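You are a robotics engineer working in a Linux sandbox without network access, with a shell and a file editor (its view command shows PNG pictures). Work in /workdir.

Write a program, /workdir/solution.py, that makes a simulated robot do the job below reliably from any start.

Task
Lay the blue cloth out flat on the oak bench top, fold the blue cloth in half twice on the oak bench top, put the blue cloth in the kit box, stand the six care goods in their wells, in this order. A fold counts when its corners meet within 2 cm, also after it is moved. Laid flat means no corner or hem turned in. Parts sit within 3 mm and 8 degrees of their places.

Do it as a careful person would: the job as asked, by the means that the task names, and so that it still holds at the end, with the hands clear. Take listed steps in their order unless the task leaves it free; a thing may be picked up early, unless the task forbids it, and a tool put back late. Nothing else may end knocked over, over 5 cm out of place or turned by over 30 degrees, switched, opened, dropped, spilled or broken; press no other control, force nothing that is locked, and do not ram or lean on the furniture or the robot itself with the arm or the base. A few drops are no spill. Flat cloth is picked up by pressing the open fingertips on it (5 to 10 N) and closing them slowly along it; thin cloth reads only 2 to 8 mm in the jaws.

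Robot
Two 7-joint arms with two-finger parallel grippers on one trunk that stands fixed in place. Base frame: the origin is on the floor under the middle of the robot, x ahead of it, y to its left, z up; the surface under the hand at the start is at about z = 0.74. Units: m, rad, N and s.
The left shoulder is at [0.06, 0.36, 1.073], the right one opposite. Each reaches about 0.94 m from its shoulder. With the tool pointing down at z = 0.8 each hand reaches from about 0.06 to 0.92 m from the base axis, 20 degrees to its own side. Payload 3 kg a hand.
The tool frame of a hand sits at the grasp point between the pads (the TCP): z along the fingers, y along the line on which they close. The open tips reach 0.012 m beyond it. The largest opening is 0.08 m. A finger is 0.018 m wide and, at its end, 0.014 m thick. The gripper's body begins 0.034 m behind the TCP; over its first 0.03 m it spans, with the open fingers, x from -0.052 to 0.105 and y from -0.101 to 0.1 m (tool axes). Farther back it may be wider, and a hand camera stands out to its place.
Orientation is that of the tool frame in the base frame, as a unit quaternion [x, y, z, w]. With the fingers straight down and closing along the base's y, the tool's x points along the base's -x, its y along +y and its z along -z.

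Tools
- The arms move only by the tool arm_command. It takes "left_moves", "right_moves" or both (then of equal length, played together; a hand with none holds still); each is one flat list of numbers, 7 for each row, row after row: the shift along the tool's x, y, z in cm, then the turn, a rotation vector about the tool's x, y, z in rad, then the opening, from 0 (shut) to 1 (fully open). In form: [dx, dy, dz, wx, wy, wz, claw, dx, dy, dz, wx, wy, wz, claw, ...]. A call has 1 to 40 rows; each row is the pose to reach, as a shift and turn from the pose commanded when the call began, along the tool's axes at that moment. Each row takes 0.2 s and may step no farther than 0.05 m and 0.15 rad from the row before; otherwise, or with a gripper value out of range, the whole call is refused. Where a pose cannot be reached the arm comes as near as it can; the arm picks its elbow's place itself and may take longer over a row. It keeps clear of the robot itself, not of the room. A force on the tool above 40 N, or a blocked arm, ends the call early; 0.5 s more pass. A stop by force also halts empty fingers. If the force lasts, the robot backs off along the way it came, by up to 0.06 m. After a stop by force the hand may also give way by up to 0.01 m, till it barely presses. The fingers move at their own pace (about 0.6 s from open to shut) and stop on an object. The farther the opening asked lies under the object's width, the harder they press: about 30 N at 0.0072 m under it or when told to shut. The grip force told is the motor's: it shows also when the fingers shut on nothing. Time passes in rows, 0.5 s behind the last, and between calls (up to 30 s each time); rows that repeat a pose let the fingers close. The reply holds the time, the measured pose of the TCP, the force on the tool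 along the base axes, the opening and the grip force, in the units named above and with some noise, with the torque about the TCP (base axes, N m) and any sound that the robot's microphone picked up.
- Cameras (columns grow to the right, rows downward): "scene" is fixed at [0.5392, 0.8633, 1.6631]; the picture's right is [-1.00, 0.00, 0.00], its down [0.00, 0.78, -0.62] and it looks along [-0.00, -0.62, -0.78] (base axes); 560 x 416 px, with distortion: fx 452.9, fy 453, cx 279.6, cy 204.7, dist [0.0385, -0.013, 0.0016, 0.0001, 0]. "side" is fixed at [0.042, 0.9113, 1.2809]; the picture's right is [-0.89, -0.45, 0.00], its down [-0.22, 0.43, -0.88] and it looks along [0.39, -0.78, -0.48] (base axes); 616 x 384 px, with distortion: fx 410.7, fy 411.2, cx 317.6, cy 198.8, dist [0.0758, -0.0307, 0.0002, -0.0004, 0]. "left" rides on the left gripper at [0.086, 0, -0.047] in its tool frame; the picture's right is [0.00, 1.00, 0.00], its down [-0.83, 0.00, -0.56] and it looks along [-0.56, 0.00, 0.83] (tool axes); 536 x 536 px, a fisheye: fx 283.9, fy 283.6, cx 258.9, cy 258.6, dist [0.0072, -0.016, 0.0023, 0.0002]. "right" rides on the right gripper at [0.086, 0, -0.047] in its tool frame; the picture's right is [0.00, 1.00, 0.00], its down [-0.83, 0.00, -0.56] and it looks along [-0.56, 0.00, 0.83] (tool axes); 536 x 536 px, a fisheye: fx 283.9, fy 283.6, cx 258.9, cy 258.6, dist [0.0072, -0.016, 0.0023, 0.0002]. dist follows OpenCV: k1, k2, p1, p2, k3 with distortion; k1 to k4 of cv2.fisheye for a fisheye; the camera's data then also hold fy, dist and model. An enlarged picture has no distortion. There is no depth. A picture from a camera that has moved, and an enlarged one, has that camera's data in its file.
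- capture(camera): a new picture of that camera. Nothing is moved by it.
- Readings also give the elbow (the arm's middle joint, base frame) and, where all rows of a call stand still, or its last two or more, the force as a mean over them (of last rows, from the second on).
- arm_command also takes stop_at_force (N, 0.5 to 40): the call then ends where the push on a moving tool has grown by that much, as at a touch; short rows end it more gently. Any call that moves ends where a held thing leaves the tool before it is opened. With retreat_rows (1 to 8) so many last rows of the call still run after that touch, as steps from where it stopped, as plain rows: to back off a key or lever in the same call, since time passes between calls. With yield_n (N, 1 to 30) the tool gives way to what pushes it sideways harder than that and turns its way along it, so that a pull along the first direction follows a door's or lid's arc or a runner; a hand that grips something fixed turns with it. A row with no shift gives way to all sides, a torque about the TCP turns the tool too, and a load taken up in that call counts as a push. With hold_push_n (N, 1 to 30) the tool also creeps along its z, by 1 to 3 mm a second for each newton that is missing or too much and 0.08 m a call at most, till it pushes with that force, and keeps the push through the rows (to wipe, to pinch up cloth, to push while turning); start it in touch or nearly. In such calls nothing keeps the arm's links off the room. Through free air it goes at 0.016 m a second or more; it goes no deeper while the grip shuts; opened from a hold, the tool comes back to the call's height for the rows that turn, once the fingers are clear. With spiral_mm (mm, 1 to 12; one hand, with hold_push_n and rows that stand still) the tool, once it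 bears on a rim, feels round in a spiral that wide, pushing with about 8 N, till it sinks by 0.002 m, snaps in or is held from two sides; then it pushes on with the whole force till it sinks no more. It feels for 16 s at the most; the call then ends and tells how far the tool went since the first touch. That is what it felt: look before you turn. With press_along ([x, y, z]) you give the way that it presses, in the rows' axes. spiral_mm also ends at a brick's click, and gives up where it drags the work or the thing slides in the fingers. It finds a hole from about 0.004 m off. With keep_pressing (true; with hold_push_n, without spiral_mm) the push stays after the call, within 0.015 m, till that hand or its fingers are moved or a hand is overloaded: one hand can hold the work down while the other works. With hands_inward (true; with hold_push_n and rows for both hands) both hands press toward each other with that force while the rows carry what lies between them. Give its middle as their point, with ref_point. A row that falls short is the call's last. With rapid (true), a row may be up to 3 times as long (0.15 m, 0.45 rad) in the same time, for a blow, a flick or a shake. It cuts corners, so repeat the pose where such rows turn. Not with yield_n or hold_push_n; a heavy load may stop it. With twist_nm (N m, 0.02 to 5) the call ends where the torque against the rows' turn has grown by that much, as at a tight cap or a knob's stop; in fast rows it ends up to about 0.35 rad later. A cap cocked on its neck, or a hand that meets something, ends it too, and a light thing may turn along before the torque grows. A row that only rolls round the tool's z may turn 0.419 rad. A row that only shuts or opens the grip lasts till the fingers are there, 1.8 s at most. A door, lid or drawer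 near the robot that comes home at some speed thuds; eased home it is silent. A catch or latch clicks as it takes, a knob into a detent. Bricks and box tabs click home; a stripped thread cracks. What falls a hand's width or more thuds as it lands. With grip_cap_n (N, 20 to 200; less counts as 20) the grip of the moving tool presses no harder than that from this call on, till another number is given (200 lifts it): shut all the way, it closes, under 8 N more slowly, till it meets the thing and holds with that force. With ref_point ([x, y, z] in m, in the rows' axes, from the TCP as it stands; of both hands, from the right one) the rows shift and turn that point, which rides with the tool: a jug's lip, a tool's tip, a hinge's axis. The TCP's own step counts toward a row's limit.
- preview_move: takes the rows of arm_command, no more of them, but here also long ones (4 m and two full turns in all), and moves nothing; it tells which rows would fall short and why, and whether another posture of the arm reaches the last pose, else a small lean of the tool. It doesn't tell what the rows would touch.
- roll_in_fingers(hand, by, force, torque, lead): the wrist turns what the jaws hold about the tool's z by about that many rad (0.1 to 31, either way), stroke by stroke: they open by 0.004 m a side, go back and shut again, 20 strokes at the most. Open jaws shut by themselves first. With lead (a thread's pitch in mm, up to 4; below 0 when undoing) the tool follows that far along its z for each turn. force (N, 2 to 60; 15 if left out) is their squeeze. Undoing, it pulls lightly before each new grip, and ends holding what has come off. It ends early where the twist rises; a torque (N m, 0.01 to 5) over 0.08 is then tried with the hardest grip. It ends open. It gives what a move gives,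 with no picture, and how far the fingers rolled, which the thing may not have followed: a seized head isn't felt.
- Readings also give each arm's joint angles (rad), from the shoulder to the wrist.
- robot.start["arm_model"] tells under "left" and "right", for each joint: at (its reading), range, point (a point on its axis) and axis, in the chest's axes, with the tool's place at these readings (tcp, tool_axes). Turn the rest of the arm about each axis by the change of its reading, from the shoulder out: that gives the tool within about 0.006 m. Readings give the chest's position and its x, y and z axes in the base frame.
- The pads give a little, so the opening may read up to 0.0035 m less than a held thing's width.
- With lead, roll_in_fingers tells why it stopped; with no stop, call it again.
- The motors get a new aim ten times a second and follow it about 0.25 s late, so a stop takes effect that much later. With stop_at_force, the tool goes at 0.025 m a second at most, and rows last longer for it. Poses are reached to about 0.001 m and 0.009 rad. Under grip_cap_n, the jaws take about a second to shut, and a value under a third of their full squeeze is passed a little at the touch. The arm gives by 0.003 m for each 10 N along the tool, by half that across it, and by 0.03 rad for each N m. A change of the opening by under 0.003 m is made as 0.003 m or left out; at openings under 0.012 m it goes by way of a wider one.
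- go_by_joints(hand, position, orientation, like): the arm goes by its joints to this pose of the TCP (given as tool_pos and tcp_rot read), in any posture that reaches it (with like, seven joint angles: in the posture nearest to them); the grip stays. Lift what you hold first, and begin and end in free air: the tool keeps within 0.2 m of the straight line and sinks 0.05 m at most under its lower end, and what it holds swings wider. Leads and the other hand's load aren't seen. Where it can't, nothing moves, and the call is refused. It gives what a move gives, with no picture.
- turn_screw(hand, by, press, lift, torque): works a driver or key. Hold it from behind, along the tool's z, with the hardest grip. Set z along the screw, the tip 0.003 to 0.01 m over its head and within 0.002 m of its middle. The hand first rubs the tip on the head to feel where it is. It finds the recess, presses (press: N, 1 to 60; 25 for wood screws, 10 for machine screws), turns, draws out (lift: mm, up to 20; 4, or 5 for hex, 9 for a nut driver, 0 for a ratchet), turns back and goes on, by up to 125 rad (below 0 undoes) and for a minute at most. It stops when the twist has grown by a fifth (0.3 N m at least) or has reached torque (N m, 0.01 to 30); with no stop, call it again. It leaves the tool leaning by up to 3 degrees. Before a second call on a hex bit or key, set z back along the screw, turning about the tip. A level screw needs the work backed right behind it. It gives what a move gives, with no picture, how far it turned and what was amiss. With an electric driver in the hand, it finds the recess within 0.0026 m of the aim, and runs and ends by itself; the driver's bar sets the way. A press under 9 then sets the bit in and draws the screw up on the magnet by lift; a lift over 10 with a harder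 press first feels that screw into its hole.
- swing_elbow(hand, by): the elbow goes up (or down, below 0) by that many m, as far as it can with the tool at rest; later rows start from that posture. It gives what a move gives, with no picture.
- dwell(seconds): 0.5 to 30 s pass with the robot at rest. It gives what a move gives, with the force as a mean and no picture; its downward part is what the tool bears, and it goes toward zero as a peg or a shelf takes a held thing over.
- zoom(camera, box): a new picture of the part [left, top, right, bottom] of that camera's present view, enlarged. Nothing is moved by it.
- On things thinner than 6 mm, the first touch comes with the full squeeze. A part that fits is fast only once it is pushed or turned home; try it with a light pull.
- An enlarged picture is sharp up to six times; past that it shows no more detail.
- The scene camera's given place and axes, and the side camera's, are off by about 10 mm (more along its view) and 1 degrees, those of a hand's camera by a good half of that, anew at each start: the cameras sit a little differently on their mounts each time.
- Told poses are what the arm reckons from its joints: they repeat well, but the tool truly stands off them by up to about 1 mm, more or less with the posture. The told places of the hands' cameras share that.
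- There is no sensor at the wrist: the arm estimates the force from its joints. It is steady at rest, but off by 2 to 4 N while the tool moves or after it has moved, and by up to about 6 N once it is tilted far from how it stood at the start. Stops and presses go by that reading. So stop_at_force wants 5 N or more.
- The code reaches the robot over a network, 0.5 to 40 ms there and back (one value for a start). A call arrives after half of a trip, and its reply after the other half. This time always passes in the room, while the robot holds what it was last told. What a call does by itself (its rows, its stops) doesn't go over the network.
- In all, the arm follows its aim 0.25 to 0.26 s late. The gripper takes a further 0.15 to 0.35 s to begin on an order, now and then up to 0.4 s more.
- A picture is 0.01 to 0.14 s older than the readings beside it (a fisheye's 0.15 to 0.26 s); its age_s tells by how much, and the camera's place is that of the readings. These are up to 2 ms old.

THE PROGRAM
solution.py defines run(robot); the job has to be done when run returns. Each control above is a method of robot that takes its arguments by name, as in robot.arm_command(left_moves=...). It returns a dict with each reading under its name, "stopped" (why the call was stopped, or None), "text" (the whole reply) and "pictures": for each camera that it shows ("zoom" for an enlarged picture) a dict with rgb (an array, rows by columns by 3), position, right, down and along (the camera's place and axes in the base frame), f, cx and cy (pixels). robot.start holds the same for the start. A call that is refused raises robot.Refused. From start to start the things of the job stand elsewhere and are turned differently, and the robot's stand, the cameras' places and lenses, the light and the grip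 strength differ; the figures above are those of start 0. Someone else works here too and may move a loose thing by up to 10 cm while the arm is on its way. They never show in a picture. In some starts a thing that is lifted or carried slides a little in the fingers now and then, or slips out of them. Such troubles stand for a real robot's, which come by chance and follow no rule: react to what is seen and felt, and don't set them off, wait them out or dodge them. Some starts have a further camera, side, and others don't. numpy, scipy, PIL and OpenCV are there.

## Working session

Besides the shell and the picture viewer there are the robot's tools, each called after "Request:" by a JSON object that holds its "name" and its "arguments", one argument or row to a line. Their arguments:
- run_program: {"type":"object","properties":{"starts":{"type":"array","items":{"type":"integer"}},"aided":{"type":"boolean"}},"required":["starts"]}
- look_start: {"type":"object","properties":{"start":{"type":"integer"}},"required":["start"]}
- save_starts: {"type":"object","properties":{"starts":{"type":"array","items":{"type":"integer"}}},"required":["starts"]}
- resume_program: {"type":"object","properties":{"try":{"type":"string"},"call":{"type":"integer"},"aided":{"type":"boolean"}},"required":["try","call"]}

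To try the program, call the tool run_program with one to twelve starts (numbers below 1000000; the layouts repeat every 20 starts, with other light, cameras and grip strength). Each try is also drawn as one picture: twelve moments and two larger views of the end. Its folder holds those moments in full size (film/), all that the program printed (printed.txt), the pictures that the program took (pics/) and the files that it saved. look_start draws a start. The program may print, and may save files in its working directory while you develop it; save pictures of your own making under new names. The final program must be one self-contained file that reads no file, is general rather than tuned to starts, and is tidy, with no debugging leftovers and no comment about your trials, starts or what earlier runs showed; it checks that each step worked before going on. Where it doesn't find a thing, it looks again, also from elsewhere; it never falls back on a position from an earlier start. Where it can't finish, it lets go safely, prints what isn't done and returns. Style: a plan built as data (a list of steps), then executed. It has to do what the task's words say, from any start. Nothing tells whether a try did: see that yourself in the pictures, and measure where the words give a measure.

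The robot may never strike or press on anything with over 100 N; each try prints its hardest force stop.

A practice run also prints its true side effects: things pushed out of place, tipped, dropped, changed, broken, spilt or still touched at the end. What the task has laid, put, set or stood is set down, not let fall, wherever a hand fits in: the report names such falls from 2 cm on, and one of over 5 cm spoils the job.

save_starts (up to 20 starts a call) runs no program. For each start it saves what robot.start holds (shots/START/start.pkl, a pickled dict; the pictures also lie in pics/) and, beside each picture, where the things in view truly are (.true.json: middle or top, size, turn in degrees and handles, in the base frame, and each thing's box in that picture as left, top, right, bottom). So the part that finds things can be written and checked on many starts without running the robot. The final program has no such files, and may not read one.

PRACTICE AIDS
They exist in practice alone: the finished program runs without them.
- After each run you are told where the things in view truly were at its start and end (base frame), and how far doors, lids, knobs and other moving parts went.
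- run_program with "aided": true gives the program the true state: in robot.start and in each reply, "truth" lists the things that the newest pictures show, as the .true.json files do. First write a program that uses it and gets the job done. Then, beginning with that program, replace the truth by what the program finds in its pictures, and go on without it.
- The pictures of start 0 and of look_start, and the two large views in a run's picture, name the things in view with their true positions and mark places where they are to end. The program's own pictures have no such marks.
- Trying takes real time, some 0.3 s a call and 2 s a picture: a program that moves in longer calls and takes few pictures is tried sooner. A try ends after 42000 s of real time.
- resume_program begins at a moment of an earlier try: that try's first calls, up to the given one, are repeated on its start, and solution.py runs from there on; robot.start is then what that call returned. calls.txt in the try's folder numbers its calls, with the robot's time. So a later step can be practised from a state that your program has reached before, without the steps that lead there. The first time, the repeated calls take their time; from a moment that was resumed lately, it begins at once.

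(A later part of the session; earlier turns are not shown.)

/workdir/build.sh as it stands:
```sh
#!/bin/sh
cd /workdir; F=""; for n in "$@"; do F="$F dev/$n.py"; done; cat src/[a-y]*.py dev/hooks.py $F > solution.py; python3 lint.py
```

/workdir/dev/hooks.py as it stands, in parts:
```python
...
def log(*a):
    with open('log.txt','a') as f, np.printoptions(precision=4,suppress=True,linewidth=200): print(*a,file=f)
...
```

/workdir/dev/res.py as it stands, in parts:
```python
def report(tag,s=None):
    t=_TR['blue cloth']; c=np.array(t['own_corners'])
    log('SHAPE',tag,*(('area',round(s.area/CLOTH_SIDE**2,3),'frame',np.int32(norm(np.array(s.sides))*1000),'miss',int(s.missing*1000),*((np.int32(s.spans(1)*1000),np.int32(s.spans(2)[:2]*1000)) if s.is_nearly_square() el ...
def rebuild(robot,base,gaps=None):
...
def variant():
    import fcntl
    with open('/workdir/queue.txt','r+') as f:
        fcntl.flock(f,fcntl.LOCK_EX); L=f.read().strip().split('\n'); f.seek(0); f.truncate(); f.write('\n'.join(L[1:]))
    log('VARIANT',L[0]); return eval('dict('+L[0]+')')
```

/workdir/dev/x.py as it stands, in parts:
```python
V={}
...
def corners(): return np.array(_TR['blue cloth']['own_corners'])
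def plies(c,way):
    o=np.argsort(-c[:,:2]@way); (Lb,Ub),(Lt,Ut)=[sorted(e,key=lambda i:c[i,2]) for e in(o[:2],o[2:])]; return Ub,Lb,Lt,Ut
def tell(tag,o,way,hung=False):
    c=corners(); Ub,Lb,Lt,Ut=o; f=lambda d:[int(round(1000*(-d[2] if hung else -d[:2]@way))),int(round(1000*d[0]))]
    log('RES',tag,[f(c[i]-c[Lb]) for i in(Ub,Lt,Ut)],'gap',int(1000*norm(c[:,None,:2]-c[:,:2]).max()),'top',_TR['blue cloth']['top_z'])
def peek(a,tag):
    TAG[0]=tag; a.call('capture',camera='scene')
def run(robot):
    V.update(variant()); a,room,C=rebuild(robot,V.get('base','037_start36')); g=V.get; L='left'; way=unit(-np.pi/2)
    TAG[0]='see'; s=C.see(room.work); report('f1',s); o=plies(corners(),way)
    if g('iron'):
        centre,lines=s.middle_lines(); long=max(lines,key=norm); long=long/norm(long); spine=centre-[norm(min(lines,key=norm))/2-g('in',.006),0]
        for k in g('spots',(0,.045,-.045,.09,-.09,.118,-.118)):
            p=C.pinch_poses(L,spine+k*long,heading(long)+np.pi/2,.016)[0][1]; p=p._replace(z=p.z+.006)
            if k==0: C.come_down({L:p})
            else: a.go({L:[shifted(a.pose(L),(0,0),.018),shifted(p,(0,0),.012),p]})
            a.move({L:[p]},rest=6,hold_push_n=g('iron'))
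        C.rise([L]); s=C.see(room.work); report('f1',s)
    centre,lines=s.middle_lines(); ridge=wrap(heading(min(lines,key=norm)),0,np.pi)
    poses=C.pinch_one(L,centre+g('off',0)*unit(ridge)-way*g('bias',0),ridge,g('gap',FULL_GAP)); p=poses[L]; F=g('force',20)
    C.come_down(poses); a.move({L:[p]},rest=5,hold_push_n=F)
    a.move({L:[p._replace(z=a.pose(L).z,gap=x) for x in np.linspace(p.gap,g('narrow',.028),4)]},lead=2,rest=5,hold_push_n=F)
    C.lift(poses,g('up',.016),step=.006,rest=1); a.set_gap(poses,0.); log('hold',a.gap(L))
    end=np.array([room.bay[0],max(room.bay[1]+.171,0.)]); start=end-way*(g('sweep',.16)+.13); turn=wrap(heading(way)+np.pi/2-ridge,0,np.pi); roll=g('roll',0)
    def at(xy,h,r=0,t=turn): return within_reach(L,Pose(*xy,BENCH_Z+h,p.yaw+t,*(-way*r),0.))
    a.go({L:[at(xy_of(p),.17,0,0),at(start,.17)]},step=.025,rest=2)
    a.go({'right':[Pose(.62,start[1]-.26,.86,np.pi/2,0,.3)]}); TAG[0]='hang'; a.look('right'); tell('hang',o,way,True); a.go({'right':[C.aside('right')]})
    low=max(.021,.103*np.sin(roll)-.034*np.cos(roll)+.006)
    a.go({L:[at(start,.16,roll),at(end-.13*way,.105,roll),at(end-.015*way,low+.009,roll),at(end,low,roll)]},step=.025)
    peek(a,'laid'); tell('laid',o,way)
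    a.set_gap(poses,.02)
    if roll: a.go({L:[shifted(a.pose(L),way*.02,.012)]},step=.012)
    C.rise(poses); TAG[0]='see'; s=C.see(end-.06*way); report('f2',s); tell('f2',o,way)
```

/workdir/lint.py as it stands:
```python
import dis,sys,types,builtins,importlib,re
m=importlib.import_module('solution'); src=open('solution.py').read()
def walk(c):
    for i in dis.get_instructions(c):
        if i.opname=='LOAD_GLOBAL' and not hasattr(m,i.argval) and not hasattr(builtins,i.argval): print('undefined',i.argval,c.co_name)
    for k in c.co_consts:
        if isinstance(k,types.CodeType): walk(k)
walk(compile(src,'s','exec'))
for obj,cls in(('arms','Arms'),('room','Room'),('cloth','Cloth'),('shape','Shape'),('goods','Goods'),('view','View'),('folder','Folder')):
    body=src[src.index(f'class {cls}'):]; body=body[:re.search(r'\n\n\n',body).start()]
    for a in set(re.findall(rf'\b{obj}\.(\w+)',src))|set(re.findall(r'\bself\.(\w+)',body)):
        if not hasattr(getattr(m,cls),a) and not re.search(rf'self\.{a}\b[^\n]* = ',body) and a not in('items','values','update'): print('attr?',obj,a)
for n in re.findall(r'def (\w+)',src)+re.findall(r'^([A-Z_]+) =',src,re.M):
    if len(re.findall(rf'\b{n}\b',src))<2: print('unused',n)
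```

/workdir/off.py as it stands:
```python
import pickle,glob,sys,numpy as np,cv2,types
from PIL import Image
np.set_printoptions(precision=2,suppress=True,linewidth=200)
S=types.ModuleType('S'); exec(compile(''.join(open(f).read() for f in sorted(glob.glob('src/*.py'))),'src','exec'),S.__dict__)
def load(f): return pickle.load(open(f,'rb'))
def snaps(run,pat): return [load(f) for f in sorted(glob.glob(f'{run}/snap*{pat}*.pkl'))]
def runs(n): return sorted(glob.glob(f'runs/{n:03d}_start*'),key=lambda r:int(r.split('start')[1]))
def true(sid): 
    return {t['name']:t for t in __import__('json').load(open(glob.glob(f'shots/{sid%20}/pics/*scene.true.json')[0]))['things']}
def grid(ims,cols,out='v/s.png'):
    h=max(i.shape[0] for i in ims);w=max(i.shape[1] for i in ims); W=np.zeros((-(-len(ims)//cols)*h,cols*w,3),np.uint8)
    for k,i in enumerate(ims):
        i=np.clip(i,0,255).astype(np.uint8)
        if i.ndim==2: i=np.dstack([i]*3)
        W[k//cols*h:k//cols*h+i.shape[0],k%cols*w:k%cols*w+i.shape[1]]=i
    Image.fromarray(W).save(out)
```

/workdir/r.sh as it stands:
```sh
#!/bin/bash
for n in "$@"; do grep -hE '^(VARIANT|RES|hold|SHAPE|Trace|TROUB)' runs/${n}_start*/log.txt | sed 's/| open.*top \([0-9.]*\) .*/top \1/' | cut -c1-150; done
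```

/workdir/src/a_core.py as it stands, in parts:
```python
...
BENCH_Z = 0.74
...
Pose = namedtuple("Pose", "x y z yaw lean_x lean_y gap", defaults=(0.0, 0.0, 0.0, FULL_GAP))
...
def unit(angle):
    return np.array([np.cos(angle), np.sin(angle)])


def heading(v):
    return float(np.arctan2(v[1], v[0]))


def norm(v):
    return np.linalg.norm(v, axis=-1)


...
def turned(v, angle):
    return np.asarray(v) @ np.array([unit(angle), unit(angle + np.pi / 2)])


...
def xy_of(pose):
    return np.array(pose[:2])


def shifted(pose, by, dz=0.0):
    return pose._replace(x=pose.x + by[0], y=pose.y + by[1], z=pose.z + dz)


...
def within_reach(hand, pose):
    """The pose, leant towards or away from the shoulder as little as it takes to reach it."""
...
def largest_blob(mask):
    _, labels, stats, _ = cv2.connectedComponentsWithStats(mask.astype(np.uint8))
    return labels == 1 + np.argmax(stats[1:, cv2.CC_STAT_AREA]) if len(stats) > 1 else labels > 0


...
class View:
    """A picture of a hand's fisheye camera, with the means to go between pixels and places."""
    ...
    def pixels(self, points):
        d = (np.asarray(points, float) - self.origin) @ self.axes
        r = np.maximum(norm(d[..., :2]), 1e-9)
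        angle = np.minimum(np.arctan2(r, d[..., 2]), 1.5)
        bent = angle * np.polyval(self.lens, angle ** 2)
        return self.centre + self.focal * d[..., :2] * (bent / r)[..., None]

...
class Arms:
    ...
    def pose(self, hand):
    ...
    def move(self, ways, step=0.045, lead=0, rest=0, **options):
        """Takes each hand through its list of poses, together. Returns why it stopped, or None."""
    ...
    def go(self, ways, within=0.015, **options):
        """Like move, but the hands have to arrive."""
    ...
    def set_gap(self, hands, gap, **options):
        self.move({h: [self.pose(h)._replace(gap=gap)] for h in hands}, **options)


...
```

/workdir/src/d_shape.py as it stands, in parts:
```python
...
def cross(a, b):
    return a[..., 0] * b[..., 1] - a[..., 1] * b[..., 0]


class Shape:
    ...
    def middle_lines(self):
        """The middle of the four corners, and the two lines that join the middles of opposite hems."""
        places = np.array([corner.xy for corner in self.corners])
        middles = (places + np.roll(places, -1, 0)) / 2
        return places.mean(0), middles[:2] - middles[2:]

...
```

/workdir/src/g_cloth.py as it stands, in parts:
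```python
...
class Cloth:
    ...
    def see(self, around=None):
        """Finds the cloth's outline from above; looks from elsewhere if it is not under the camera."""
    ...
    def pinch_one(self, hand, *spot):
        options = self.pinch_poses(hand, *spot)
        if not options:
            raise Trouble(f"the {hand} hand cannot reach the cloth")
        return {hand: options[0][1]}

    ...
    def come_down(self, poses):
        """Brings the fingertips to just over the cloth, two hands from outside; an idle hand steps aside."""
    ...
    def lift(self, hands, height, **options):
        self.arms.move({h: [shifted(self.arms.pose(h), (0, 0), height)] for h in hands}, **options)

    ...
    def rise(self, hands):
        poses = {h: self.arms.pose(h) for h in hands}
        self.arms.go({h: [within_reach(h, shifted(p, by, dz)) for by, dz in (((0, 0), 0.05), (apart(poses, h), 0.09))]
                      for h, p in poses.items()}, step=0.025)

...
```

```bash
cd /workdir; for s in 48 49 50 51 52 53 54 55 56 57 58 59; do echo $s $(grep -h VARIANT runs/039_start$s/log.txt) $(grep -h 'STEP fold' runs/039_start$s/log.txt | sed 's/STEP fold the cloth in half//'); done; python3 t26.py 37 39; ls runs/039_start54 | head -8; cat runs/040_start36/log.txt | grep -v '^#' | head -20
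```

```text
48 VARIANT pair=1,force=20 call 343 again call 347
49 VARIANT pair=1,force=9 call 79 again call 91
50 VARIANT pair=1,force=9 call 124 again call 136 call 237 again call 241
51 VARIANT pair=1,force=20
52 VARIANT pair=1,force=20
53 VARIANT pair=0,force=20 call 105 again call 117 call 196 again call 208 call 289 again call 293
54 VARIANT pair=0,force=20 call 135 again call 148
55 VARIANT topple=1
56 VARIANT pair=1,force=9 call 58 again call 71 call 196 again call 213
57 VARIANT pair=0,force=20 call 231 again call 235
58 VARIANT pair=1,force=20 call 108 again call 120 call 187 again call 199
59 VARIANT topple=2
037_start20 {'left': 0.0028} f1 b [-3, 5] t [3, 4] | hang [[-6, 3], [-13, 2], [-13, 6]] | f2 [[-13, 5], [-4, 0], [0, 1]] side 1.0
037_start21 {'left': 0.0025} f1 b [-58, -94] t [27, 39] | hang [[-31, -78], [22, -28], [12, -21]] | f2 [[-28, -78], [28, -14], [32, -14]] side 1.0
037_start22 {'left': 0.0024} f1 b [2, 4] t [-3, -1] | hang [[-7, 8], [1, 2], [-7, -2]] | f2 [[-9, 7], [0, 1], [0, -3]] side 1.0
037_start23 {'left': 0.0024} f1 b [1, 0] t [-19, 72] | hang [[0, 8], [-10, -38], [-13, -12]] | f2 [[0, 2], [-3, -45], [-2, -11]] side 1.0
037_start24 {'left': 0.0024} f1 b [0, 6] t [3, -4] | hang [[-3, 6], [12, 13], [23, 4]] | f2 [[-9, 10], [23, 11], [26, 9]] side 1.0
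037_start25 {'left': 0.0027} f1 b [-2, 2] t [2, 3] | hang [[-13, 7], [-6, 3], [-10, 7]] | f2 [[-19, 16], [-4, 5], [-2, 6]] side 1.0
037_start27 {'left': 0.0026} f1 b [6, 6] t [-5, 4] | hang [[-5, 14], [9, 1], [-1, -9]] | f2 [[-17, 20], [5, 0], [2, -4]] side 1.0
037_start33 {'left': 0.0021} f1 b [15, -2] t [-19, 36] | hang [[-10, 6], [6, -9], [-13, 12]] | f2 [[-19, 30], [5, -4], [-8, 21]] side 1.0
037_start36 {'left': 0.0028} f1 b [0, 1] t [2, 0] | hang [[-8, 3], [-1, 1], [-4, 1]] | f2 [[-15, 18], [-3, 6], [0, 6]] side 1.0
037_start37 {'left': 0.0024} f1 b [-2, 3] t [4, 0] | hang [[-22, 6], [-26, 23], [-27, 25]] | f2 [[-37, 41], [-26, 29], [-23, 31]] side 1.0
039_start53 {'left': 0.0018} f1 b [3, -2] t [0, -6] | hang [[15, -2], [6, 4], [12, -2]] | f2 [[16, -7], [14, 4], [18, -4]] side 1.0
039_start53 {'left': 0.0028} f1 b [1, 3] t [0, 5] | hang [[-7, 1], [0, 6], [-10, 18]] | f2 [[-13, 3], [8, 7], [9, 8]] side 1.0
039_start54 {'left': 0.0031} f1 b [0, 5] t [1, 1] | hang [[-7, 8], [0, -1], [-2, -8]] | f2 [[-11, 11], [0, 0], [2, -2]] side 1.0
calls.txt
film
film.png
log.txt
pics
printed.txt
snap001_see_look-the-bench_left.pkl
snap002_see_look-the-bench_right.pkl
VARIANT iron=12
SHAPE f1 area 0.474 frame [145 290] miss 12 | open 0.47 top 0.763 [283   4 285   5 283 285] [[1, 141], [-1, -142], [0, -142], [1, 143]]
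SHAPE f1 area 0.472 frame [143 290] miss 13 | open 0.47 top 0.76 [284   4 285   4 284 285] [[-1, 142], [1, -142], [2, -142], [-2, 143]]
hold 0.0025
RES hang [[1, -2], [20, -15], [6, -9]] gap 45 top 0.92
RES laid [[-1, -2], [22, -8], [11, 0]] gap 23 top 0.784
SHAPE f2 area 0.248 frame [141 155] miss 18 | open 0.24 top 0.78 [23  3 13 14 23 11] [[-5, 14], [3, -8], [0, -9], [3, 3]]
RES f2 [[-1, -3], [22, -8], [11, 0]] gap 23 top 0.78
```

```bash
cd /workdir; sed -i "s/V.get('base','037_start36')/V.get('base','039_start54')/; s/max(room.bay\[1\]+.171,0.)/max(room.bay[1]+.23,0.)/" dev/x.py; ./build.sh res x; printf 'roll=0.7\noff=0.03\nroll=0.7,off=0.03\nroll=1.1,off=0.015\n' > queue.txt; sed -n 146,150p runs/039_start54/calls.txt | cut -c1-150
```

```text
attr? room min
unused start_id
unused thing
146 339.3 s arm_command
147 339.4 s capture
148 341.2 s go_by_joints
149 346.6 s arm_command
150 347.3 s arm_command
```

Request:
{"name": "resume_program", "arguments": {
  "try": "039_start54",
  "call": 148,
  "aided": true
}}

```text
start 54: the program ran to its end; ended at 379 s after 20 calls; force stops 0; side effects: none; picture: runs/041_start54/film.png
truly, at the start (base frame, m): blue cloth middle [0.588, 0.299, 0.759], its own corners [[0.49, 0.338, 0.746], [0.573, 0.29, 0.741], [0.641, 0.175, 0.773], [0.635, 0.4, 0.741]], 31% lying open; oak bench top top [0.69, -0.09, 0.74], turned -90.0 degrees; kit box top [0.6, -0.268, 0.744], turned -90.0 degrees; teal wash bottle middle [0.427, -0.377, 0.775], turned -166.0 degrees; yellow wax stick middle [0.442, -0.305, 0.768], turned 26.0 degrees; pink polish jar middle [0.447, -0.185, 0.761], turned -3.0 degrees; red dusting brush middle [0.449, -0.51, 0.768], turned 3.0 degrees; green silk reel middle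 [0.375, -0.416, 0.763], turned 30.0 degrees; purple pearl vial middle [0.505, -0.043, 0.765], turned 12.0 degrees; navy kit box middle [0.6, -0.32, 0.753], turned -90.0 degrees
truly, at the end (base frame, m): blue cloth middle [0.606, 0.058, 0.745], its own corners [[0.674, 0.128, 0.743], [0.669, 0.127, 0.742], [0.679, 0.115, 0.742], [0.669, 0.13, 0.749]], 25% lying open; oak bench top top [0.69, -0.09, 0.74], turned -90.0 degrees; kit box top [0.6, -0.268, 0.744], turned -90.0 degrees; teal wash bottle middle [0.427, -0.377, 0.775], turned -166.0 degrees; yellow wax stick middle [0.442, -0.305, 0.768], turned 26.0 degrees; pink polish jar middle [0.447, -0.185, 0.761], turned -3.0 degrees; red dusting brush middle [0.449, -0.51, 0.768], turned 3.0 degrees; green silk reel middle [0.375, -0.416, 0.763], turned 30.0 degrees; purple pearl vial middle [0.561, -0.537, 0.765], turned -43.0 degrees; navy kit box middle [0.6, -0.32, 0.753], turned -90.0 degrees
```

```bash
cd /workdir; ./r.sh 041; cat queue.txt; ls runs | tail -3; ls runs/041_start54
```

```text
VARIANT roll=0.7
SHAPE f1 area 0.501 frame [145 290] miss 5 top 0.754
hold 0.0031
RES hang [[-11, 10], [-2, 3], [-3, -6]] gap 51 top 0.912
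RES laid [[-12, 9], [0, 4], [2, -1]] gap 17 top 0.789
SHAPE f2 area 0.257 frame [146 149] miss 7 top 0.76
RES f2 [[-12, 10], [1, 5], [3, 0]] gap 18 top 0.76
off=0.03
roll=0.7,off=0.03
roll=1.1,off=0.015039_start59
040_start36
041_start54
calls.txt
film
film.png
log.txt
pics
printed.txt
snap001_see_right.pkl
snap002_hang_right.pkl
snap003_laid_scene.pkl
snap004_see_left.pkl
solution.py
```

Request:
{"name": "resume_program", "arguments": {
  "try": "039_start54",
  "call": 148,
  "aided": true
}}

```text
start 54: the program ran to its end; ended at 381 s after 20 calls; force stops 0; side effects: none; picture: runs/042_start54/film.png
truly, at the start (base frame, m): blue cloth middle [0.588, 0.299, 0.759], its own corners [[0.49, 0.338, 0.746], [0.573, 0.29, 0.741], [0.641, 0.175, 0.773], [0.635, 0.4, 0.741]], 31% lying open; oak bench top top [0.69, -0.09, 0.74], turned -90.0 degrees; kit box top [0.6, -0.268, 0.744], turned -90.0 degrees; teal wash bottle middle [0.427, -0.377, 0.775], turned -166.0 degrees; yellow wax stick middle [0.442, -0.305, 0.768], turned 26.0 degrees; pink polish jar middle [0.447, -0.185, 0.761], turned -3.0 degrees; red dusting brush middle [0.449, -0.51, 0.768], turned 3.0 degrees; green silk reel middle [0.375, -0.416, 0.763], turned 30.0 degrees; purple pearl vial middle [0.505, -0.043, 0.765], turned 12.0 degrees; navy kit box middle [0.6, -0.32, 0.753], turned -90.0 degrees
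truly, at the end (base frame, m): blue cloth middle [0.582, 0.047, 0.744], its own corners [[0.653, 0.111, 0.742], [0.651, 0.113, 0.741], [0.662, 0.1, 0.742], [0.652, 0.111, 0.748]], 26% lying open; oak bench top top [0.69, -0.09, 0.74], turned -90.0 degrees; kit box top [0.6, -0.268, 0.744], turned -90.0 degrees; teal wash bottle middle [0.427, -0.377, 0.775], turned -166.0 degrees; yellow wax stick middle [0.442, -0.305, 0.768], turned 26.0 degrees; pink polish jar middle [0.447, -0.185, 0.761], turned -3.0 degrees; red dusting brush middle [0.449, -0.51, 0.768], turned 3.0 degrees; green silk reel middle [0.375, -0.416, 0.763], turned 30.0 degrees; purple pearl vial middle [0.561, -0.537, 0.765], turned -43.0 degrees; navy kit box middle [0.6, -0.32, 0.753], turned -90.0 degrees
```

```bash
cd /workdir; ./r.sh 042; cat t15.py; python3 t15.py 2 700 041/54:2 042/54:2
```

```text
VARIANT off=0.03
SHAPE f1 area 0.501 frame [145 290] miss 5 top 0.754
hold 0.0031
RES hang [[-8, 5], [0, -1], [-4, -5]] gap 38 top 0.924
RES laid [[-12, 11], [-1, 2], [-2, 1]] gap 16 top 0.775
SHAPE f2 area 0.26 frame [147 148] miss 9 top 0.76
RES f2 [[-13, 11], [-2, 2], [-2, 1]] gap 17 top 0.76
from off import *
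# t15.py cols size run/start[:n,n] ... : raw pictures, plus true corners
cols=int(sys.argv[1]); N=int(sys.argv[2]); ims=[]
for a in sys.argv[3:]:
    r,_,ns=a.partition(':'); run=f'runs/{r.replace("/","_start")}'
    for f in sorted(glob.glob(run+'/snap*.pkl')):
        name=f.split('/')[-1][4:-4]; n=int(name[:3])
        if ns and str(n) not in ns.split(','): continue
        d=load(f); p=np.ascontiguousarray(d['pic']['rgb']).copy()
        if d['cloth'] and d['mount'] is not None:
            v=S.View(d['pic'],d['mount'])
            for u in v.pixels(np.array(d['cloth']['own_corners'])): cv2.circle(p,(int(u[0]),int(u[1])),2,(255,0,0),-1)
        p=cv2.resize(p,(N,N),interpolation=cv2.INTER_AREA); cv2.putText(p,f'{r}:{name}',(4,14),0,.42,(255,255,0),1); ims.append(p)
grid(ims,cols)
```

View /workdir/v/s.png

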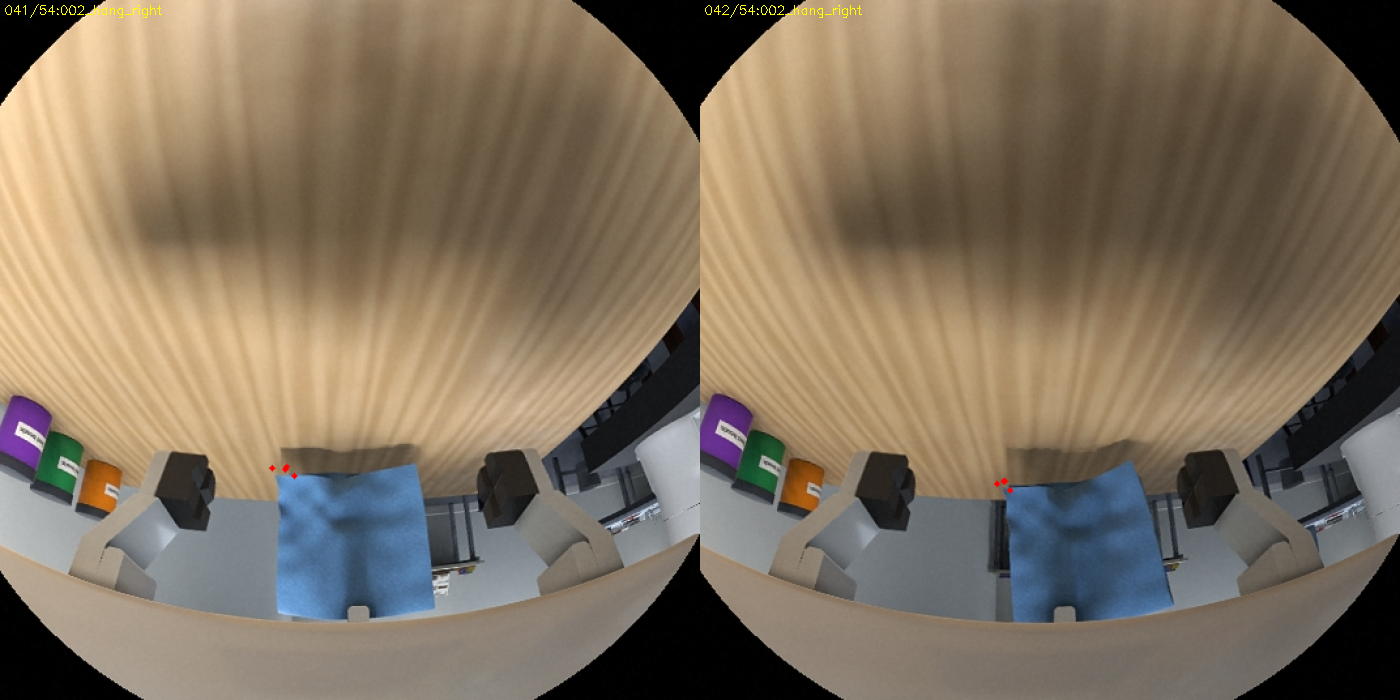

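```bash
cd /workdir; cat > dev/y.py <<'E'
def run(robot):
    V.update(variant()); a,room,C=rebuild(robot,V.get('base','039_start54')); g=V.get; H=g('hand','left')
    TAG[0]='see'; s=C.see(room.work); report('f1',s); Ub,Lb,Lt,Ut=plies(corners(),unit(-np.pi/2)); o=(Lt,Ut,Ub,Lb); W=unit(-np.pi/2)
    centre,lines=s.middle_lines(); long=max(lines,key=norm); long=long*np.sign(long[1]); way=long/norm(long); across=turned(way,-np.pi/2)
    centre=centre+g('off',0)*across
    edge=(s.points[np.abs(cross(s.points-centre,way))<.01]-centre)@way; A=centre+way*(edge.min()+.002); B=centre+way*(edge.max()-.002)
    deep,gap=g('deep',.026),g('gap',.04)
    poses=C.pinch_one(H,A+way*(deep-gap/2),heading(across),gap); lean=g('lean',0.)*way
    poses={H:poses[H]._replace(lean_x=poses[H].lean_x+lean[0],lean_y=poses[H].lean_y+lean[1],z=poses[H].z+.002)}; p=poses[H]
    C.come_down(poses); drift=way*gap/2*g('drift',1)
    a.move({H:[shifted(p,drift*k)._replace(gap=p.gap*(1-k)) for k in np.linspace(0,1,9)]},lead=3,rest=6,hold_push_n=g('force',7)); log('hold',a.gap(H))
    start=xy_of(a.pose(H)); end=B-way*(deep-g('more',0.)); top=g('top',.075)
    def at(xy,h,r=0): return within_reach(H,Pose(*xy,BENCH_Z+h,p.yaw,*(-way*r),0.))
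    a.go({H:[at(start+(end-start)*k,h) for k,h in((.03,.035),(.2,top*.85),(.45,top))]},step=.015); log('hold',a.gap(H))
    O='right' if H=='left' else 'left'
    peek(a,'mid'); c=corners(); log('RES mid',np.int32(1000*turned(c[[Lt,Ut,Ub,Lb],:2]-B,-heading(way))).tolist(),np.int32(1000*(c[[Lt,Ut,Ub,Lb],2]-BENCH_Z)).tolist())
    a.go({H:[at(start+(end-start)*k,h,r*g('roll',0)) for k,h,r in((.7,top*.9,.5),(.92,.045,1),(1,g('low',.028),1))]},step=.015,rest=1)
    peek(a,'laid'); c=corners(); log('RES laid',np.int32(1000*turned(c[[Lt,Ut,Ub,Lb],:2]-B,-heading(way))).tolist(),np.int32(1000*(c[[Lt,Ut,Ub,Lb],2]-BENCH_Z)).tolist())
    q=a.pose(H); a.move({H:[shifted(q,way*.012,.004)._replace(gap=.04),shifted(q,way*.03,.03)._replace(gap=.04)]},step=.005,lead=0)
    C.rise(poses); TAG[0]='see'; s=C.see(B-.07*way); report('f2',s); tell('f2',o,W)
E
./build.sh res x y; printf 'deep=0.026\n' > queue.txt
```

```text
attr? room min
unused start_id
unused thing
```

Request:
{"name": "resume_program", "arguments": {
  "try": "039_start54",
  "call": 148,
  "aided": true
}}

```text
start 54: the program ran to its end; ended at 369 s after 15 calls; force stops 0; side effects: none; picture: runs/043_start54/film.png
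truly, at the start (base frame, m): blue cloth middle [0.588, 0.299, 0.759], its own corners [[0.49, 0.338, 0.746], [0.573, 0.29, 0.741], [0.641, 0.175, 0.773], [0.635, 0.4, 0.741]], 31% lying open; oak bench top top [0.69, -0.09, 0.74], turned -90.0 degrees; kit box top [0.6, -0.268, 0.744], turned -90.0 degrees; teal wash bottle middle [0.427, -0.377, 0.775], turned -166.0 degrees; yellow wax stick middle [0.442, -0.305, 0.768], turned 26.0 degrees; pink polish jar middle [0.447, -0.185, 0.761], turned -3.0 degrees; red dusting brush middle [0.449, -0.51, 0.768], turned 3.0 degrees; green silk reel middle [0.375, -0.416, 0.763], turned 30.0 degrees; purple pearl vial middle [0.505, -0.043, 0.765], turned 12.0 degrees; navy kit box middle [0.6, -0.32, 0.753], turned -90.0 degrees
truly, at the end (base frame, m): blue cloth middle [0.529, 0.133, 0.746], its own corners [[0.591, 0.221, 0.741], [0.622, 0.052, 0.741], [0.557, 0.221, 0.743], [0.592, 0.223, 0.745]], 32% lying open; oak bench top top [0.69, -0.09, 0.74], turned -90.0 degrees; kit box top [0.6, -0.268, 0.744], turned -90.0 degrees; teal wash bottle middle [0.427, -0.377, 0.775], turned -166.0 degrees; yellow wax stick middle [0.442, -0.305, 0.768], turned 26.0 degrees; pink polish jar middle [0.447, -0.185, 0.761], turned -3.0 degrees; red dusting brush middle [0.449, -0.51, 0.768], turned 3.0 degrees; green silk reel middle [0.375, -0.416, 0.763], turned 30.0 degrees; purple pearl vial middle [0.561, -0.537, 0.765], turned -43.0 degrees; navy kit box middle [0.6, -0.32, 0.753], turned -90.0 degrees
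```

```bash
cd /workdir; ./r.sh 043; tail -3 runs/043_start54/printed.txt; python3 t15.py 2 700 043/54:2,3,4
```

```text
VARIANT deep=0.026
SHAPE f1 area 0.501 frame [145 290] miss 5 top 0.754
hold 0.0022
hold 0.0022
RES mid [[-4, -70], [-3, -71], [-147, -23], [-286, -64]] [1, 5, 79, 1]
RES laid [[-1, -70], [0, -71], [-25, -22], [-171, -99]] [1, 4, 34, 1]
SHAPE f2 area 0.314 frame [169 212] miss 63 top 0.778
RES f2 [[-2, -1], [-2, -35], [-171, 30]] gap 181 top 0.778
```

View /workdir/v/s.png

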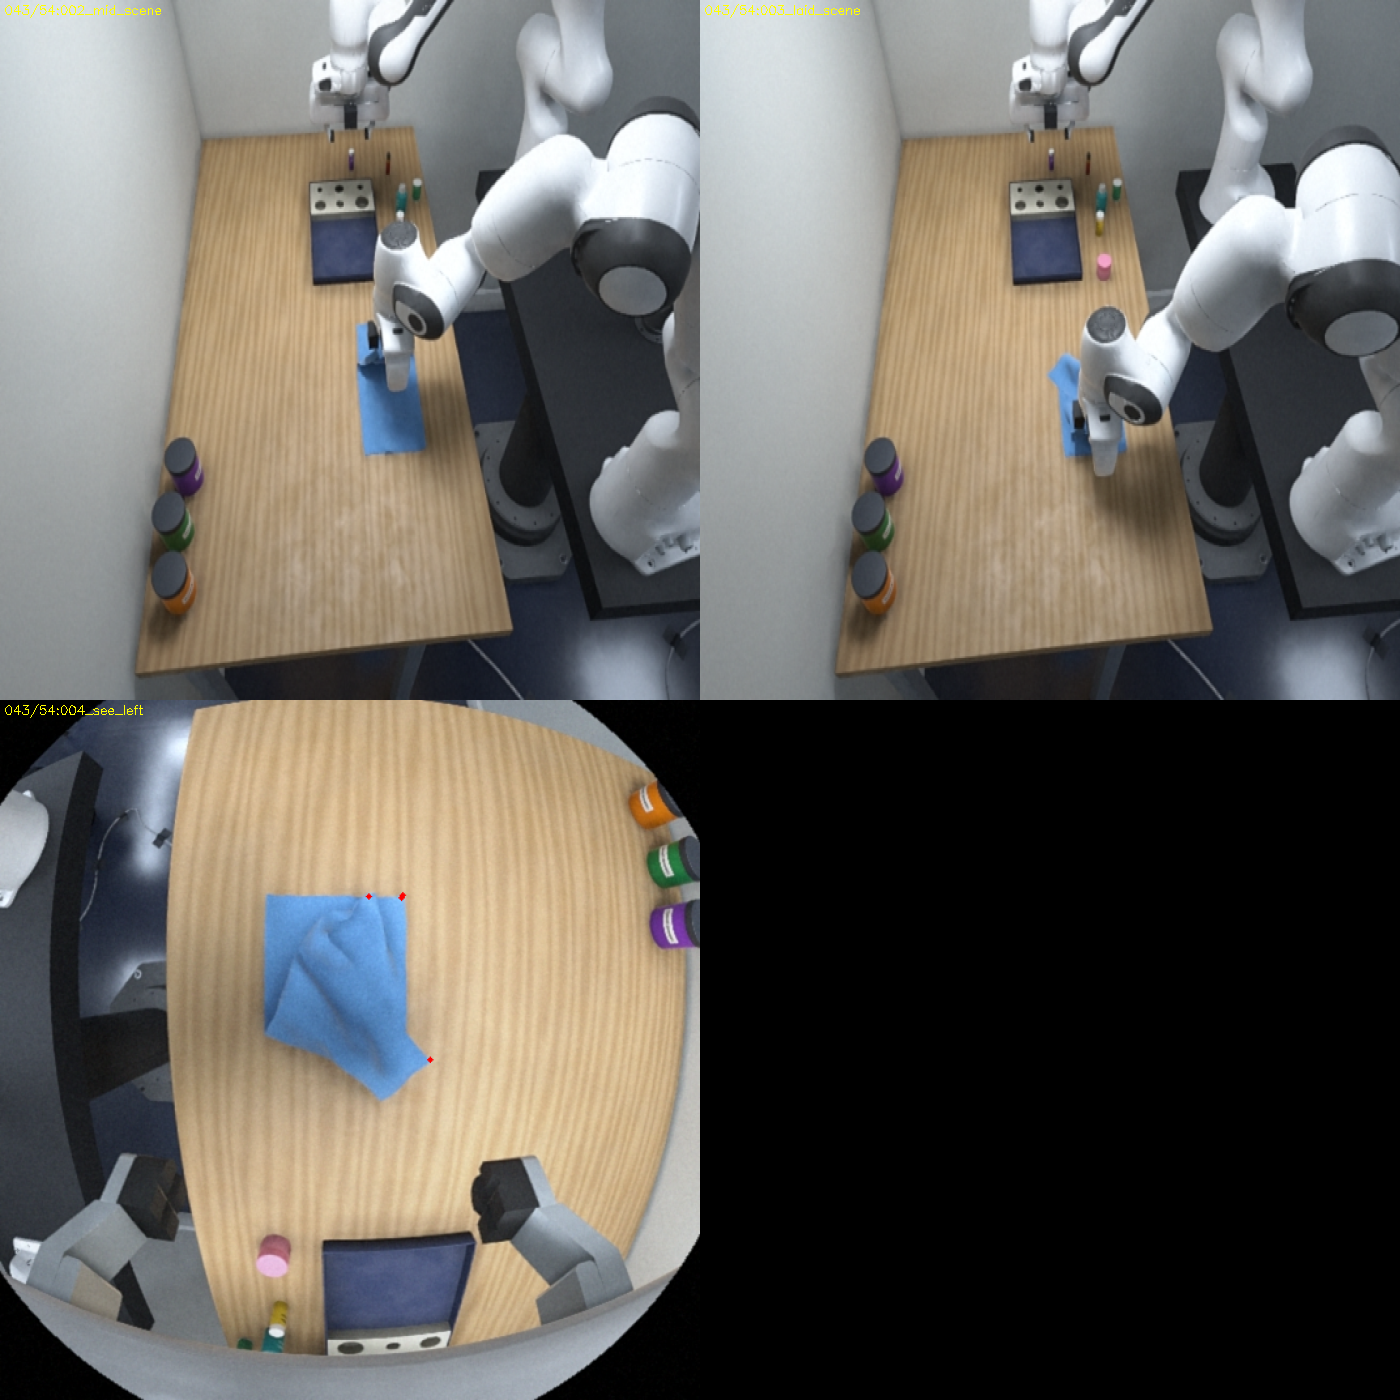

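```bash
cd /workdir; grep hold_push runs/043_start54/log.txt runs/042_start54/log.txt | cut -c1-230; python3 - <<'E'
s=open('dev/y.py').read()
old=s[s.index("    C.come_down(poses); drift"):s.index("    start=xy_of")]
new='''    C.come_down(poses); F=g('force',20); narrow=g('narrow',.022); up=g('up',.012)
    a.move({H:[p]},rest=5,hold_push_n=F); z=a.pose(H).z
    a.move({H:[shifted(p,way*(gap-x)/2)._replace(z=z,gap=x) for x in np.linspace(gap,narrow,6)]},lead=2,rest=5,hold_push_n=F)
    C.lift(poses,up,step=.006,rest=1); a.set_gap(poses,0.); log('hold',a.gap(H)); deep-=up+.002
'''
s=s.replace(old,new).replace("((.03,.035),(.2,top*.85),(.45,top))","((.03,.04),(.2,top*.85),(.45,top))")
open('dev/y.py','w').write(s)
E
./build.sh res x y; printf 'deep=0.066,gap=0.058\ndeep=0.05,gap=0.058,lean=0.05\n' > queue.txt
```

```text
runs/043_start54/log.txt:#5  n=18 {'hold_push_n': 7} real=44 clk=352.7 L=[0.5223, -0.0336, 0.7539, 0.01, 0.004, -0.006] F=[0.9, 0.2, 8.6] o=0.0022 g=6.9
runs/042_start54/log.txt:#5  n=6 {'hold_push_n': 20} real=26 clk=350.6 L=[0.5521, 0.0798, 0.7537, -0.002, 0.006, -0.0] F=[-1.5, 2.4, 19.7] o=0.0801 g=0.2
runs/042_start54/log.txt:#6  n=11 {'hold_push_n': 20} real=59 clk=355.4 L=[0.553, 0.0797, 0.7536, 0.0, 0.004, -0.002] F=[2.7, -0.3, 20.5] o=0.0281 g=0.0
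attr? room min
unused start_id
unused thing
```

Request:
{"name": "resume_program", "arguments": {
  "try": "039_start54",
  "call": 148,
  "aided": true
}}

```text
start 54: the program ran to its end; ended at 373 s after 18 calls; force stops 0; side effects: none; picture: runs/044_start54/film.png
truly, at the start (base frame, m): blue cloth middle [0.588, 0.299, 0.759], its own corners [[0.49, 0.338, 0.746], [0.573, 0.29, 0.741], [0.641, 0.175, 0.773], [0.635, 0.4, 0.741]], 31% lying open; oak bench top top [0.69, -0.09, 0.74], turned -90.0 degrees; kit box top [0.6, -0.268, 0.744], turned -90.0 degrees; teal wash bottle middle [0.427, -0.377, 0.775], turned -166.0 degrees; yellow wax stick middle [0.442, -0.305, 0.768], turned 26.0 degrees; pink polish jar middle [0.447, -0.185, 0.761], turned -3.0 degrees; red dusting brush middle [0.449, -0.51, 0.768], turned 3.0 degrees; green silk reel middle [0.375, -0.416, 0.763], turned 30.0 degrees; purple pearl vial middle [0.505, -0.043, 0.765], turned 12.0 degrees; navy kit box middle [0.6, -0.32, 0.753], turned -90.0 degrees
truly, at the end (base frame, m): blue cloth middle [0.524, 0.152, 0.747], its own corners [[0.592, 0.216, 0.741], [0.579, 0.148, 0.745], [0.585, 0.147, 0.758], [0.595, 0.215, 0.745]], 23% lying open; oak bench top top [0.69, -0.09, 0.74], turned -90.0 degrees; kit box top [0.6, -0.268, 0.744], turned -90.0 degrees; teal wash bottle middle [0.427, -0.377, 0.775], turned -166.0 degrees; yellow wax stick middle [0.442, -0.305, 0.768], turned 26.0 degrees; pink polish jar middle [0.447, -0.185, 0.761], turned -3.0 degrees; red dusting brush middle [0.449, -0.51, 0.768], turned 3.0 degrees; green silk reel middle [0.375, -0.416, 0.763], turned 30.0 degrees; purple pearl vial middle [0.561, -0.537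, 0.765], turned -43.0 degrees; navy kit box middle [0.6, -0.32, 0.753], turned -90.0 degrees
```

Request:
{"name": "resume_program", "arguments": {
  "try": "039_start54",
  "call": 148,
  "aided": true
}}

```text
start 54: the program ran to its end; ended at 372 s after 18 calls; force stops 0; side effects: none; picture: runs/045_start54/film.png
truly, at the start (base frame, m): blue cloth middle [0.588, 0.299, 0.759], its own corners [[0.49, 0.338, 0.746], [0.573, 0.29, 0.741], [0.641, 0.175, 0.773], [0.635, 0.4, 0.741]], 31% lying open; oak bench top top [0.69, -0.09, 0.74], turned -90.0 degrees; kit box top [0.6, -0.268, 0.744], turned -90.0 degrees; teal wash bottle middle [0.427, -0.377, 0.775], turned -166.0 degrees; yellow wax stick middle [0.442, -0.305, 0.768], turned 26.0 degrees; pink polish jar middle [0.447, -0.185, 0.761], turned -3.0 degrees; red dusting brush middle [0.449, -0.51, 0.768], turned 3.0 degrees; green silk reel middle [0.375, -0.416, 0.763], turned 30.0 degrees; purple pearl vial middle [0.505, -0.043, 0.765], turned 12.0 degrees; navy kit box middle [0.6, -0.32, 0.753], turned -90.0 degrees
truly, at the end (base frame, m): blue cloth middle [0.525, 0.156, 0.746], its own corners [[0.591, 0.222, 0.741], [0.589, 0.215, 0.757], [0.592, 0.229, 0.75], [0.593, 0.221, 0.743]], 25% lying open; oak bench top top [0.69, -0.09, 0.74], turned -90.0 degrees; kit box top [0.6, -0.268, 0.744], turned -90.0 degrees; teal wash bottle middle [0.427, -0.377, 0.775], turned -166.0 degrees; yellow wax stick middle [0.442, -0.305, 0.768], turned 26.0 degrees; pink polish jar middle [0.447, -0.185, 0.761], turned -3.0 degrees; red dusting brush middle [0.449, -0.51, 0.768], turned 3.0 degrees; green silk reel middle [0.375, -0.416, 0.763], turned 30.0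 degrees; purple pearl vial middle [0.561, -0.537, 0.765], turned -43.0 degrees; navy kit box middle [0.6, -0.32, 0.753], turned -90.0 degrees
```

```bash
cd /workdir; ./r.sh 044 045; python3 t15.py 2 600 044/54:4 045/54:4
```

```text
VARIANT deep=0.066,gap=0.058
SHAPE f1 area 0.501 frame [145 289] miss 5 top 0.754
hold 0.0039
hold 0.0039
RES mid [[-7, -71], [-8, -73], [-182, -55], [-175, -51]] [1, 5, 55, 44]
RES laid [[-6, -71], [-7, -73], [-87, -55], [-83, -52]] [1, 5, 12, 6]
SHAPE f2 area 0.224 frame [131 146] miss 6 top 0.778
RES f2 [[1, -3], [-68, -10], [-67, -16]] gap 69 top 0.778
VARIANT deep=0.05,gap=0.058,lean=0.05
SHAPE f1 area 0.501 frame [145 290] miss 5 top 0.754
hold 0.0024
hold 0.0024
RES mid [[-2, -68], [-4, -71], [-199, -47], [-202, -40]] [1, 5, 67, 43]
RES laid [[-1, -69], [-2, -72], [-66, -58], [-79, -46]] [1, 5, 27, 23]
SHAPE f2 area 0.248 frame [146 151] miss 11 top 0.778
RES f2 [[1, -2], [8, -1], [-6, -4]] gap 14 top 0.778
```

View /workdir/v/s.png

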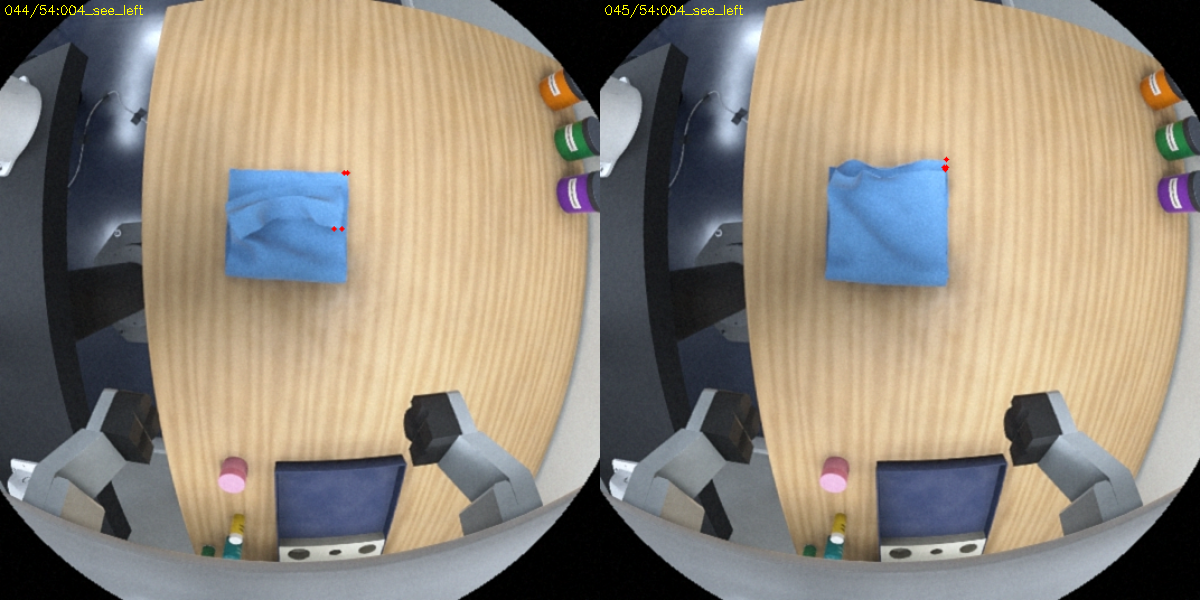

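```bash
cd /workdir; cat > t27.py <<'E'
from off import *
# t27.py cols px run/start:n,n : crops round the cloth
cols=int(sys.argv[1]); N=int(sys.argv[2]); ims=[]
for a in sys.argv[3:]:
    r,_,ns=a.partition(':'); run=f'runs/{r.replace("/","_start")}'
    for n in ns.split(','):
        f=glob.glob(run+f'/snap{int(n):03d}*.pkl')[0]; d=load(f); pic=d['pic']; p=np.ascontiguousarray(pic['rgb'])
        q=p.astype(int); m=S.largest_blob((q[...,2]>q[...,0]+35)&(q[...,1]>q[...,0]+18)); ys,xs=np.nonzero(m); cx,cy=(xs.min()+xs.max())/2,(ys.min()+ys.max())/2; h=max(np.ptp(xs),np.ptp(ys))*.65+8
        k=N/2/h; M=np.array([[k,0,N/2-k*cx],[0,k,N/2-k*cy]]); p=cv2.warpAffine(p,M,(N,N),flags=cv2.INTER_CUBIC)
        if d['cloth'] and d['mount'] is not None:
            for u in S.View(pic,d['mount']).pixels(np.array(d['cloth']['own_corners'])): cv2.circle(p,tuple(np.int32(M@np.r_[u,1]).tolist()),3,(255,0,0),-1)
        cv2.putText(p,f'{r}:{n}',(4,14),0,.5,(255,255,0),1); ims.append(p)
grid(ims,cols)
E
python3 t27.py 3 480 045/54:2,3,4; grep -A0 'hold_push\|^#9\|^#8' runs/045_start54/log.txt | cut -c1-200
```

```text
#5  n=6 {'hold_push_n': 20} real=34 clk=350.4 L=[0.5224, -0.0376, 0.7536, 0.0, 0.0, 0.028] F=[-5.0, 5.6, 19.8] o=0.0566 g=0.1
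#6  n=13 {'hold_push_n': 20} real=60 clk=353.1 L=[0.5225, -0.0287, 0.7537, 0.008, -0.0002, 0.044] F=[0.1, 0.6, 1.3] o=0.0218 g=0.5 STOP stopped in row 12 (left hand): the held thing left the tool; the
--
#8  n=1  real=77 clk=355.6 L=[0.5223, -0.0286, 0.7647, 0.008, -0.0002, 0.048] F=[1.9, -0.2, 0.7] o=0.0024 g=21.8
--
#9  n=9  real=99 clk=357.9 L=[0.5218, 0.0666, 0.8153, 0.006, -0.002, -0.004] F=[0.3, 0.2, -0.2] o=0.0024 g=22.1
```

View /workdir/v/s.png

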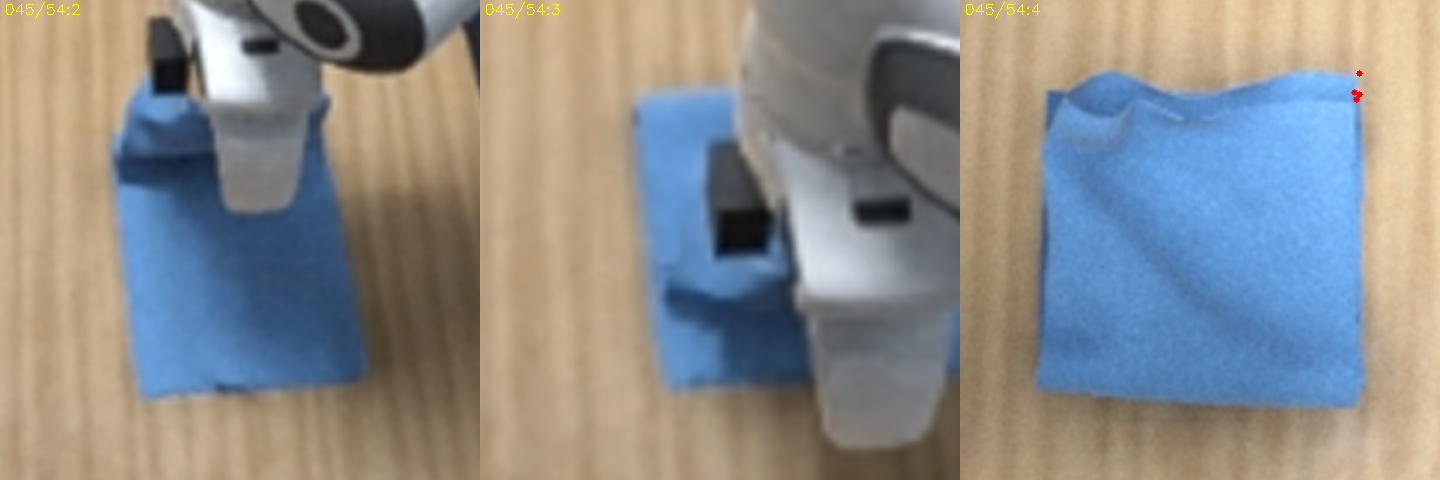

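```bash
cd /workdir; cat > t28.py <<'E'
import glob,sys,numpy as np
for f in sorted(sum((glob.glob(f'runs/{r}_start*/log.txt') for r in sys.argv[1:]),[])):
    last=None
    for l in open(f):
        if l.startswith('SHAPE f2'): last=l
        if l.startswith('SHAPE box') and last:
            o=[]
            for m in(last,l):
                c=np.array(eval(m[m.index('[['):])); o.append(f"{c[:,::-1].tolist()} gap {np.linalg.norm(c[:,None]-c,axis=2).max():.0f} {m[m.index('frame')+6:m.index('|')]} top {m.split('top')[1].split()[0]}")
            print(f[5:16],*o,sep='\n   ')
E
python3 t28.py 0?? | tail -45
```

```text
Traceback (most recent call last):
  File "/workdir/t28.py", line 9, in <module>
    c=np.array(eval(m[m.index('[['):])); o.append(f"{c[:,::-1].tolist()} gap {np.linalg.norm(c[:,None]-c,axis=2).max():.0f} {m[m.index('frame')+6:m.index('|')]} top {m.split('top')[1].split()[0]}")
                      ~~~~~~~^^^^^^
ValueError: substring not found
```

```bash
cd /workdir; sed -i "s/if l.startswith('SHAPE f2'): last=l/if l.startswith('SHAPE f2') and '[[' in l: last=l/" t28.py; python3 t28.py '03?' | tail -45; printf 'deep=0.042,gap=0.05,lean=0.03,off=0.04\ndeep=0.042,gap=0.05,lean=0.03,narrow=0.018,up=0.008\n' > queue.txt
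```

```text
Traceback (most recent call last):
  File "/workdir/t28.py", line 9, in <module>
    c=np.array(eval(m[m.index('[['):])); o.append(f"{c[:,::-1].tolist()} gap {np.linalg.norm(c[:,None]-c,axis=2).max():.0f} {m[m.index('frame')+6:m.index('|')]} top {m.split('top')[1].split()[0]}")
                                                                                                                               ~~~~~~~^^^^^^^^^
ValueError: substring not found
```

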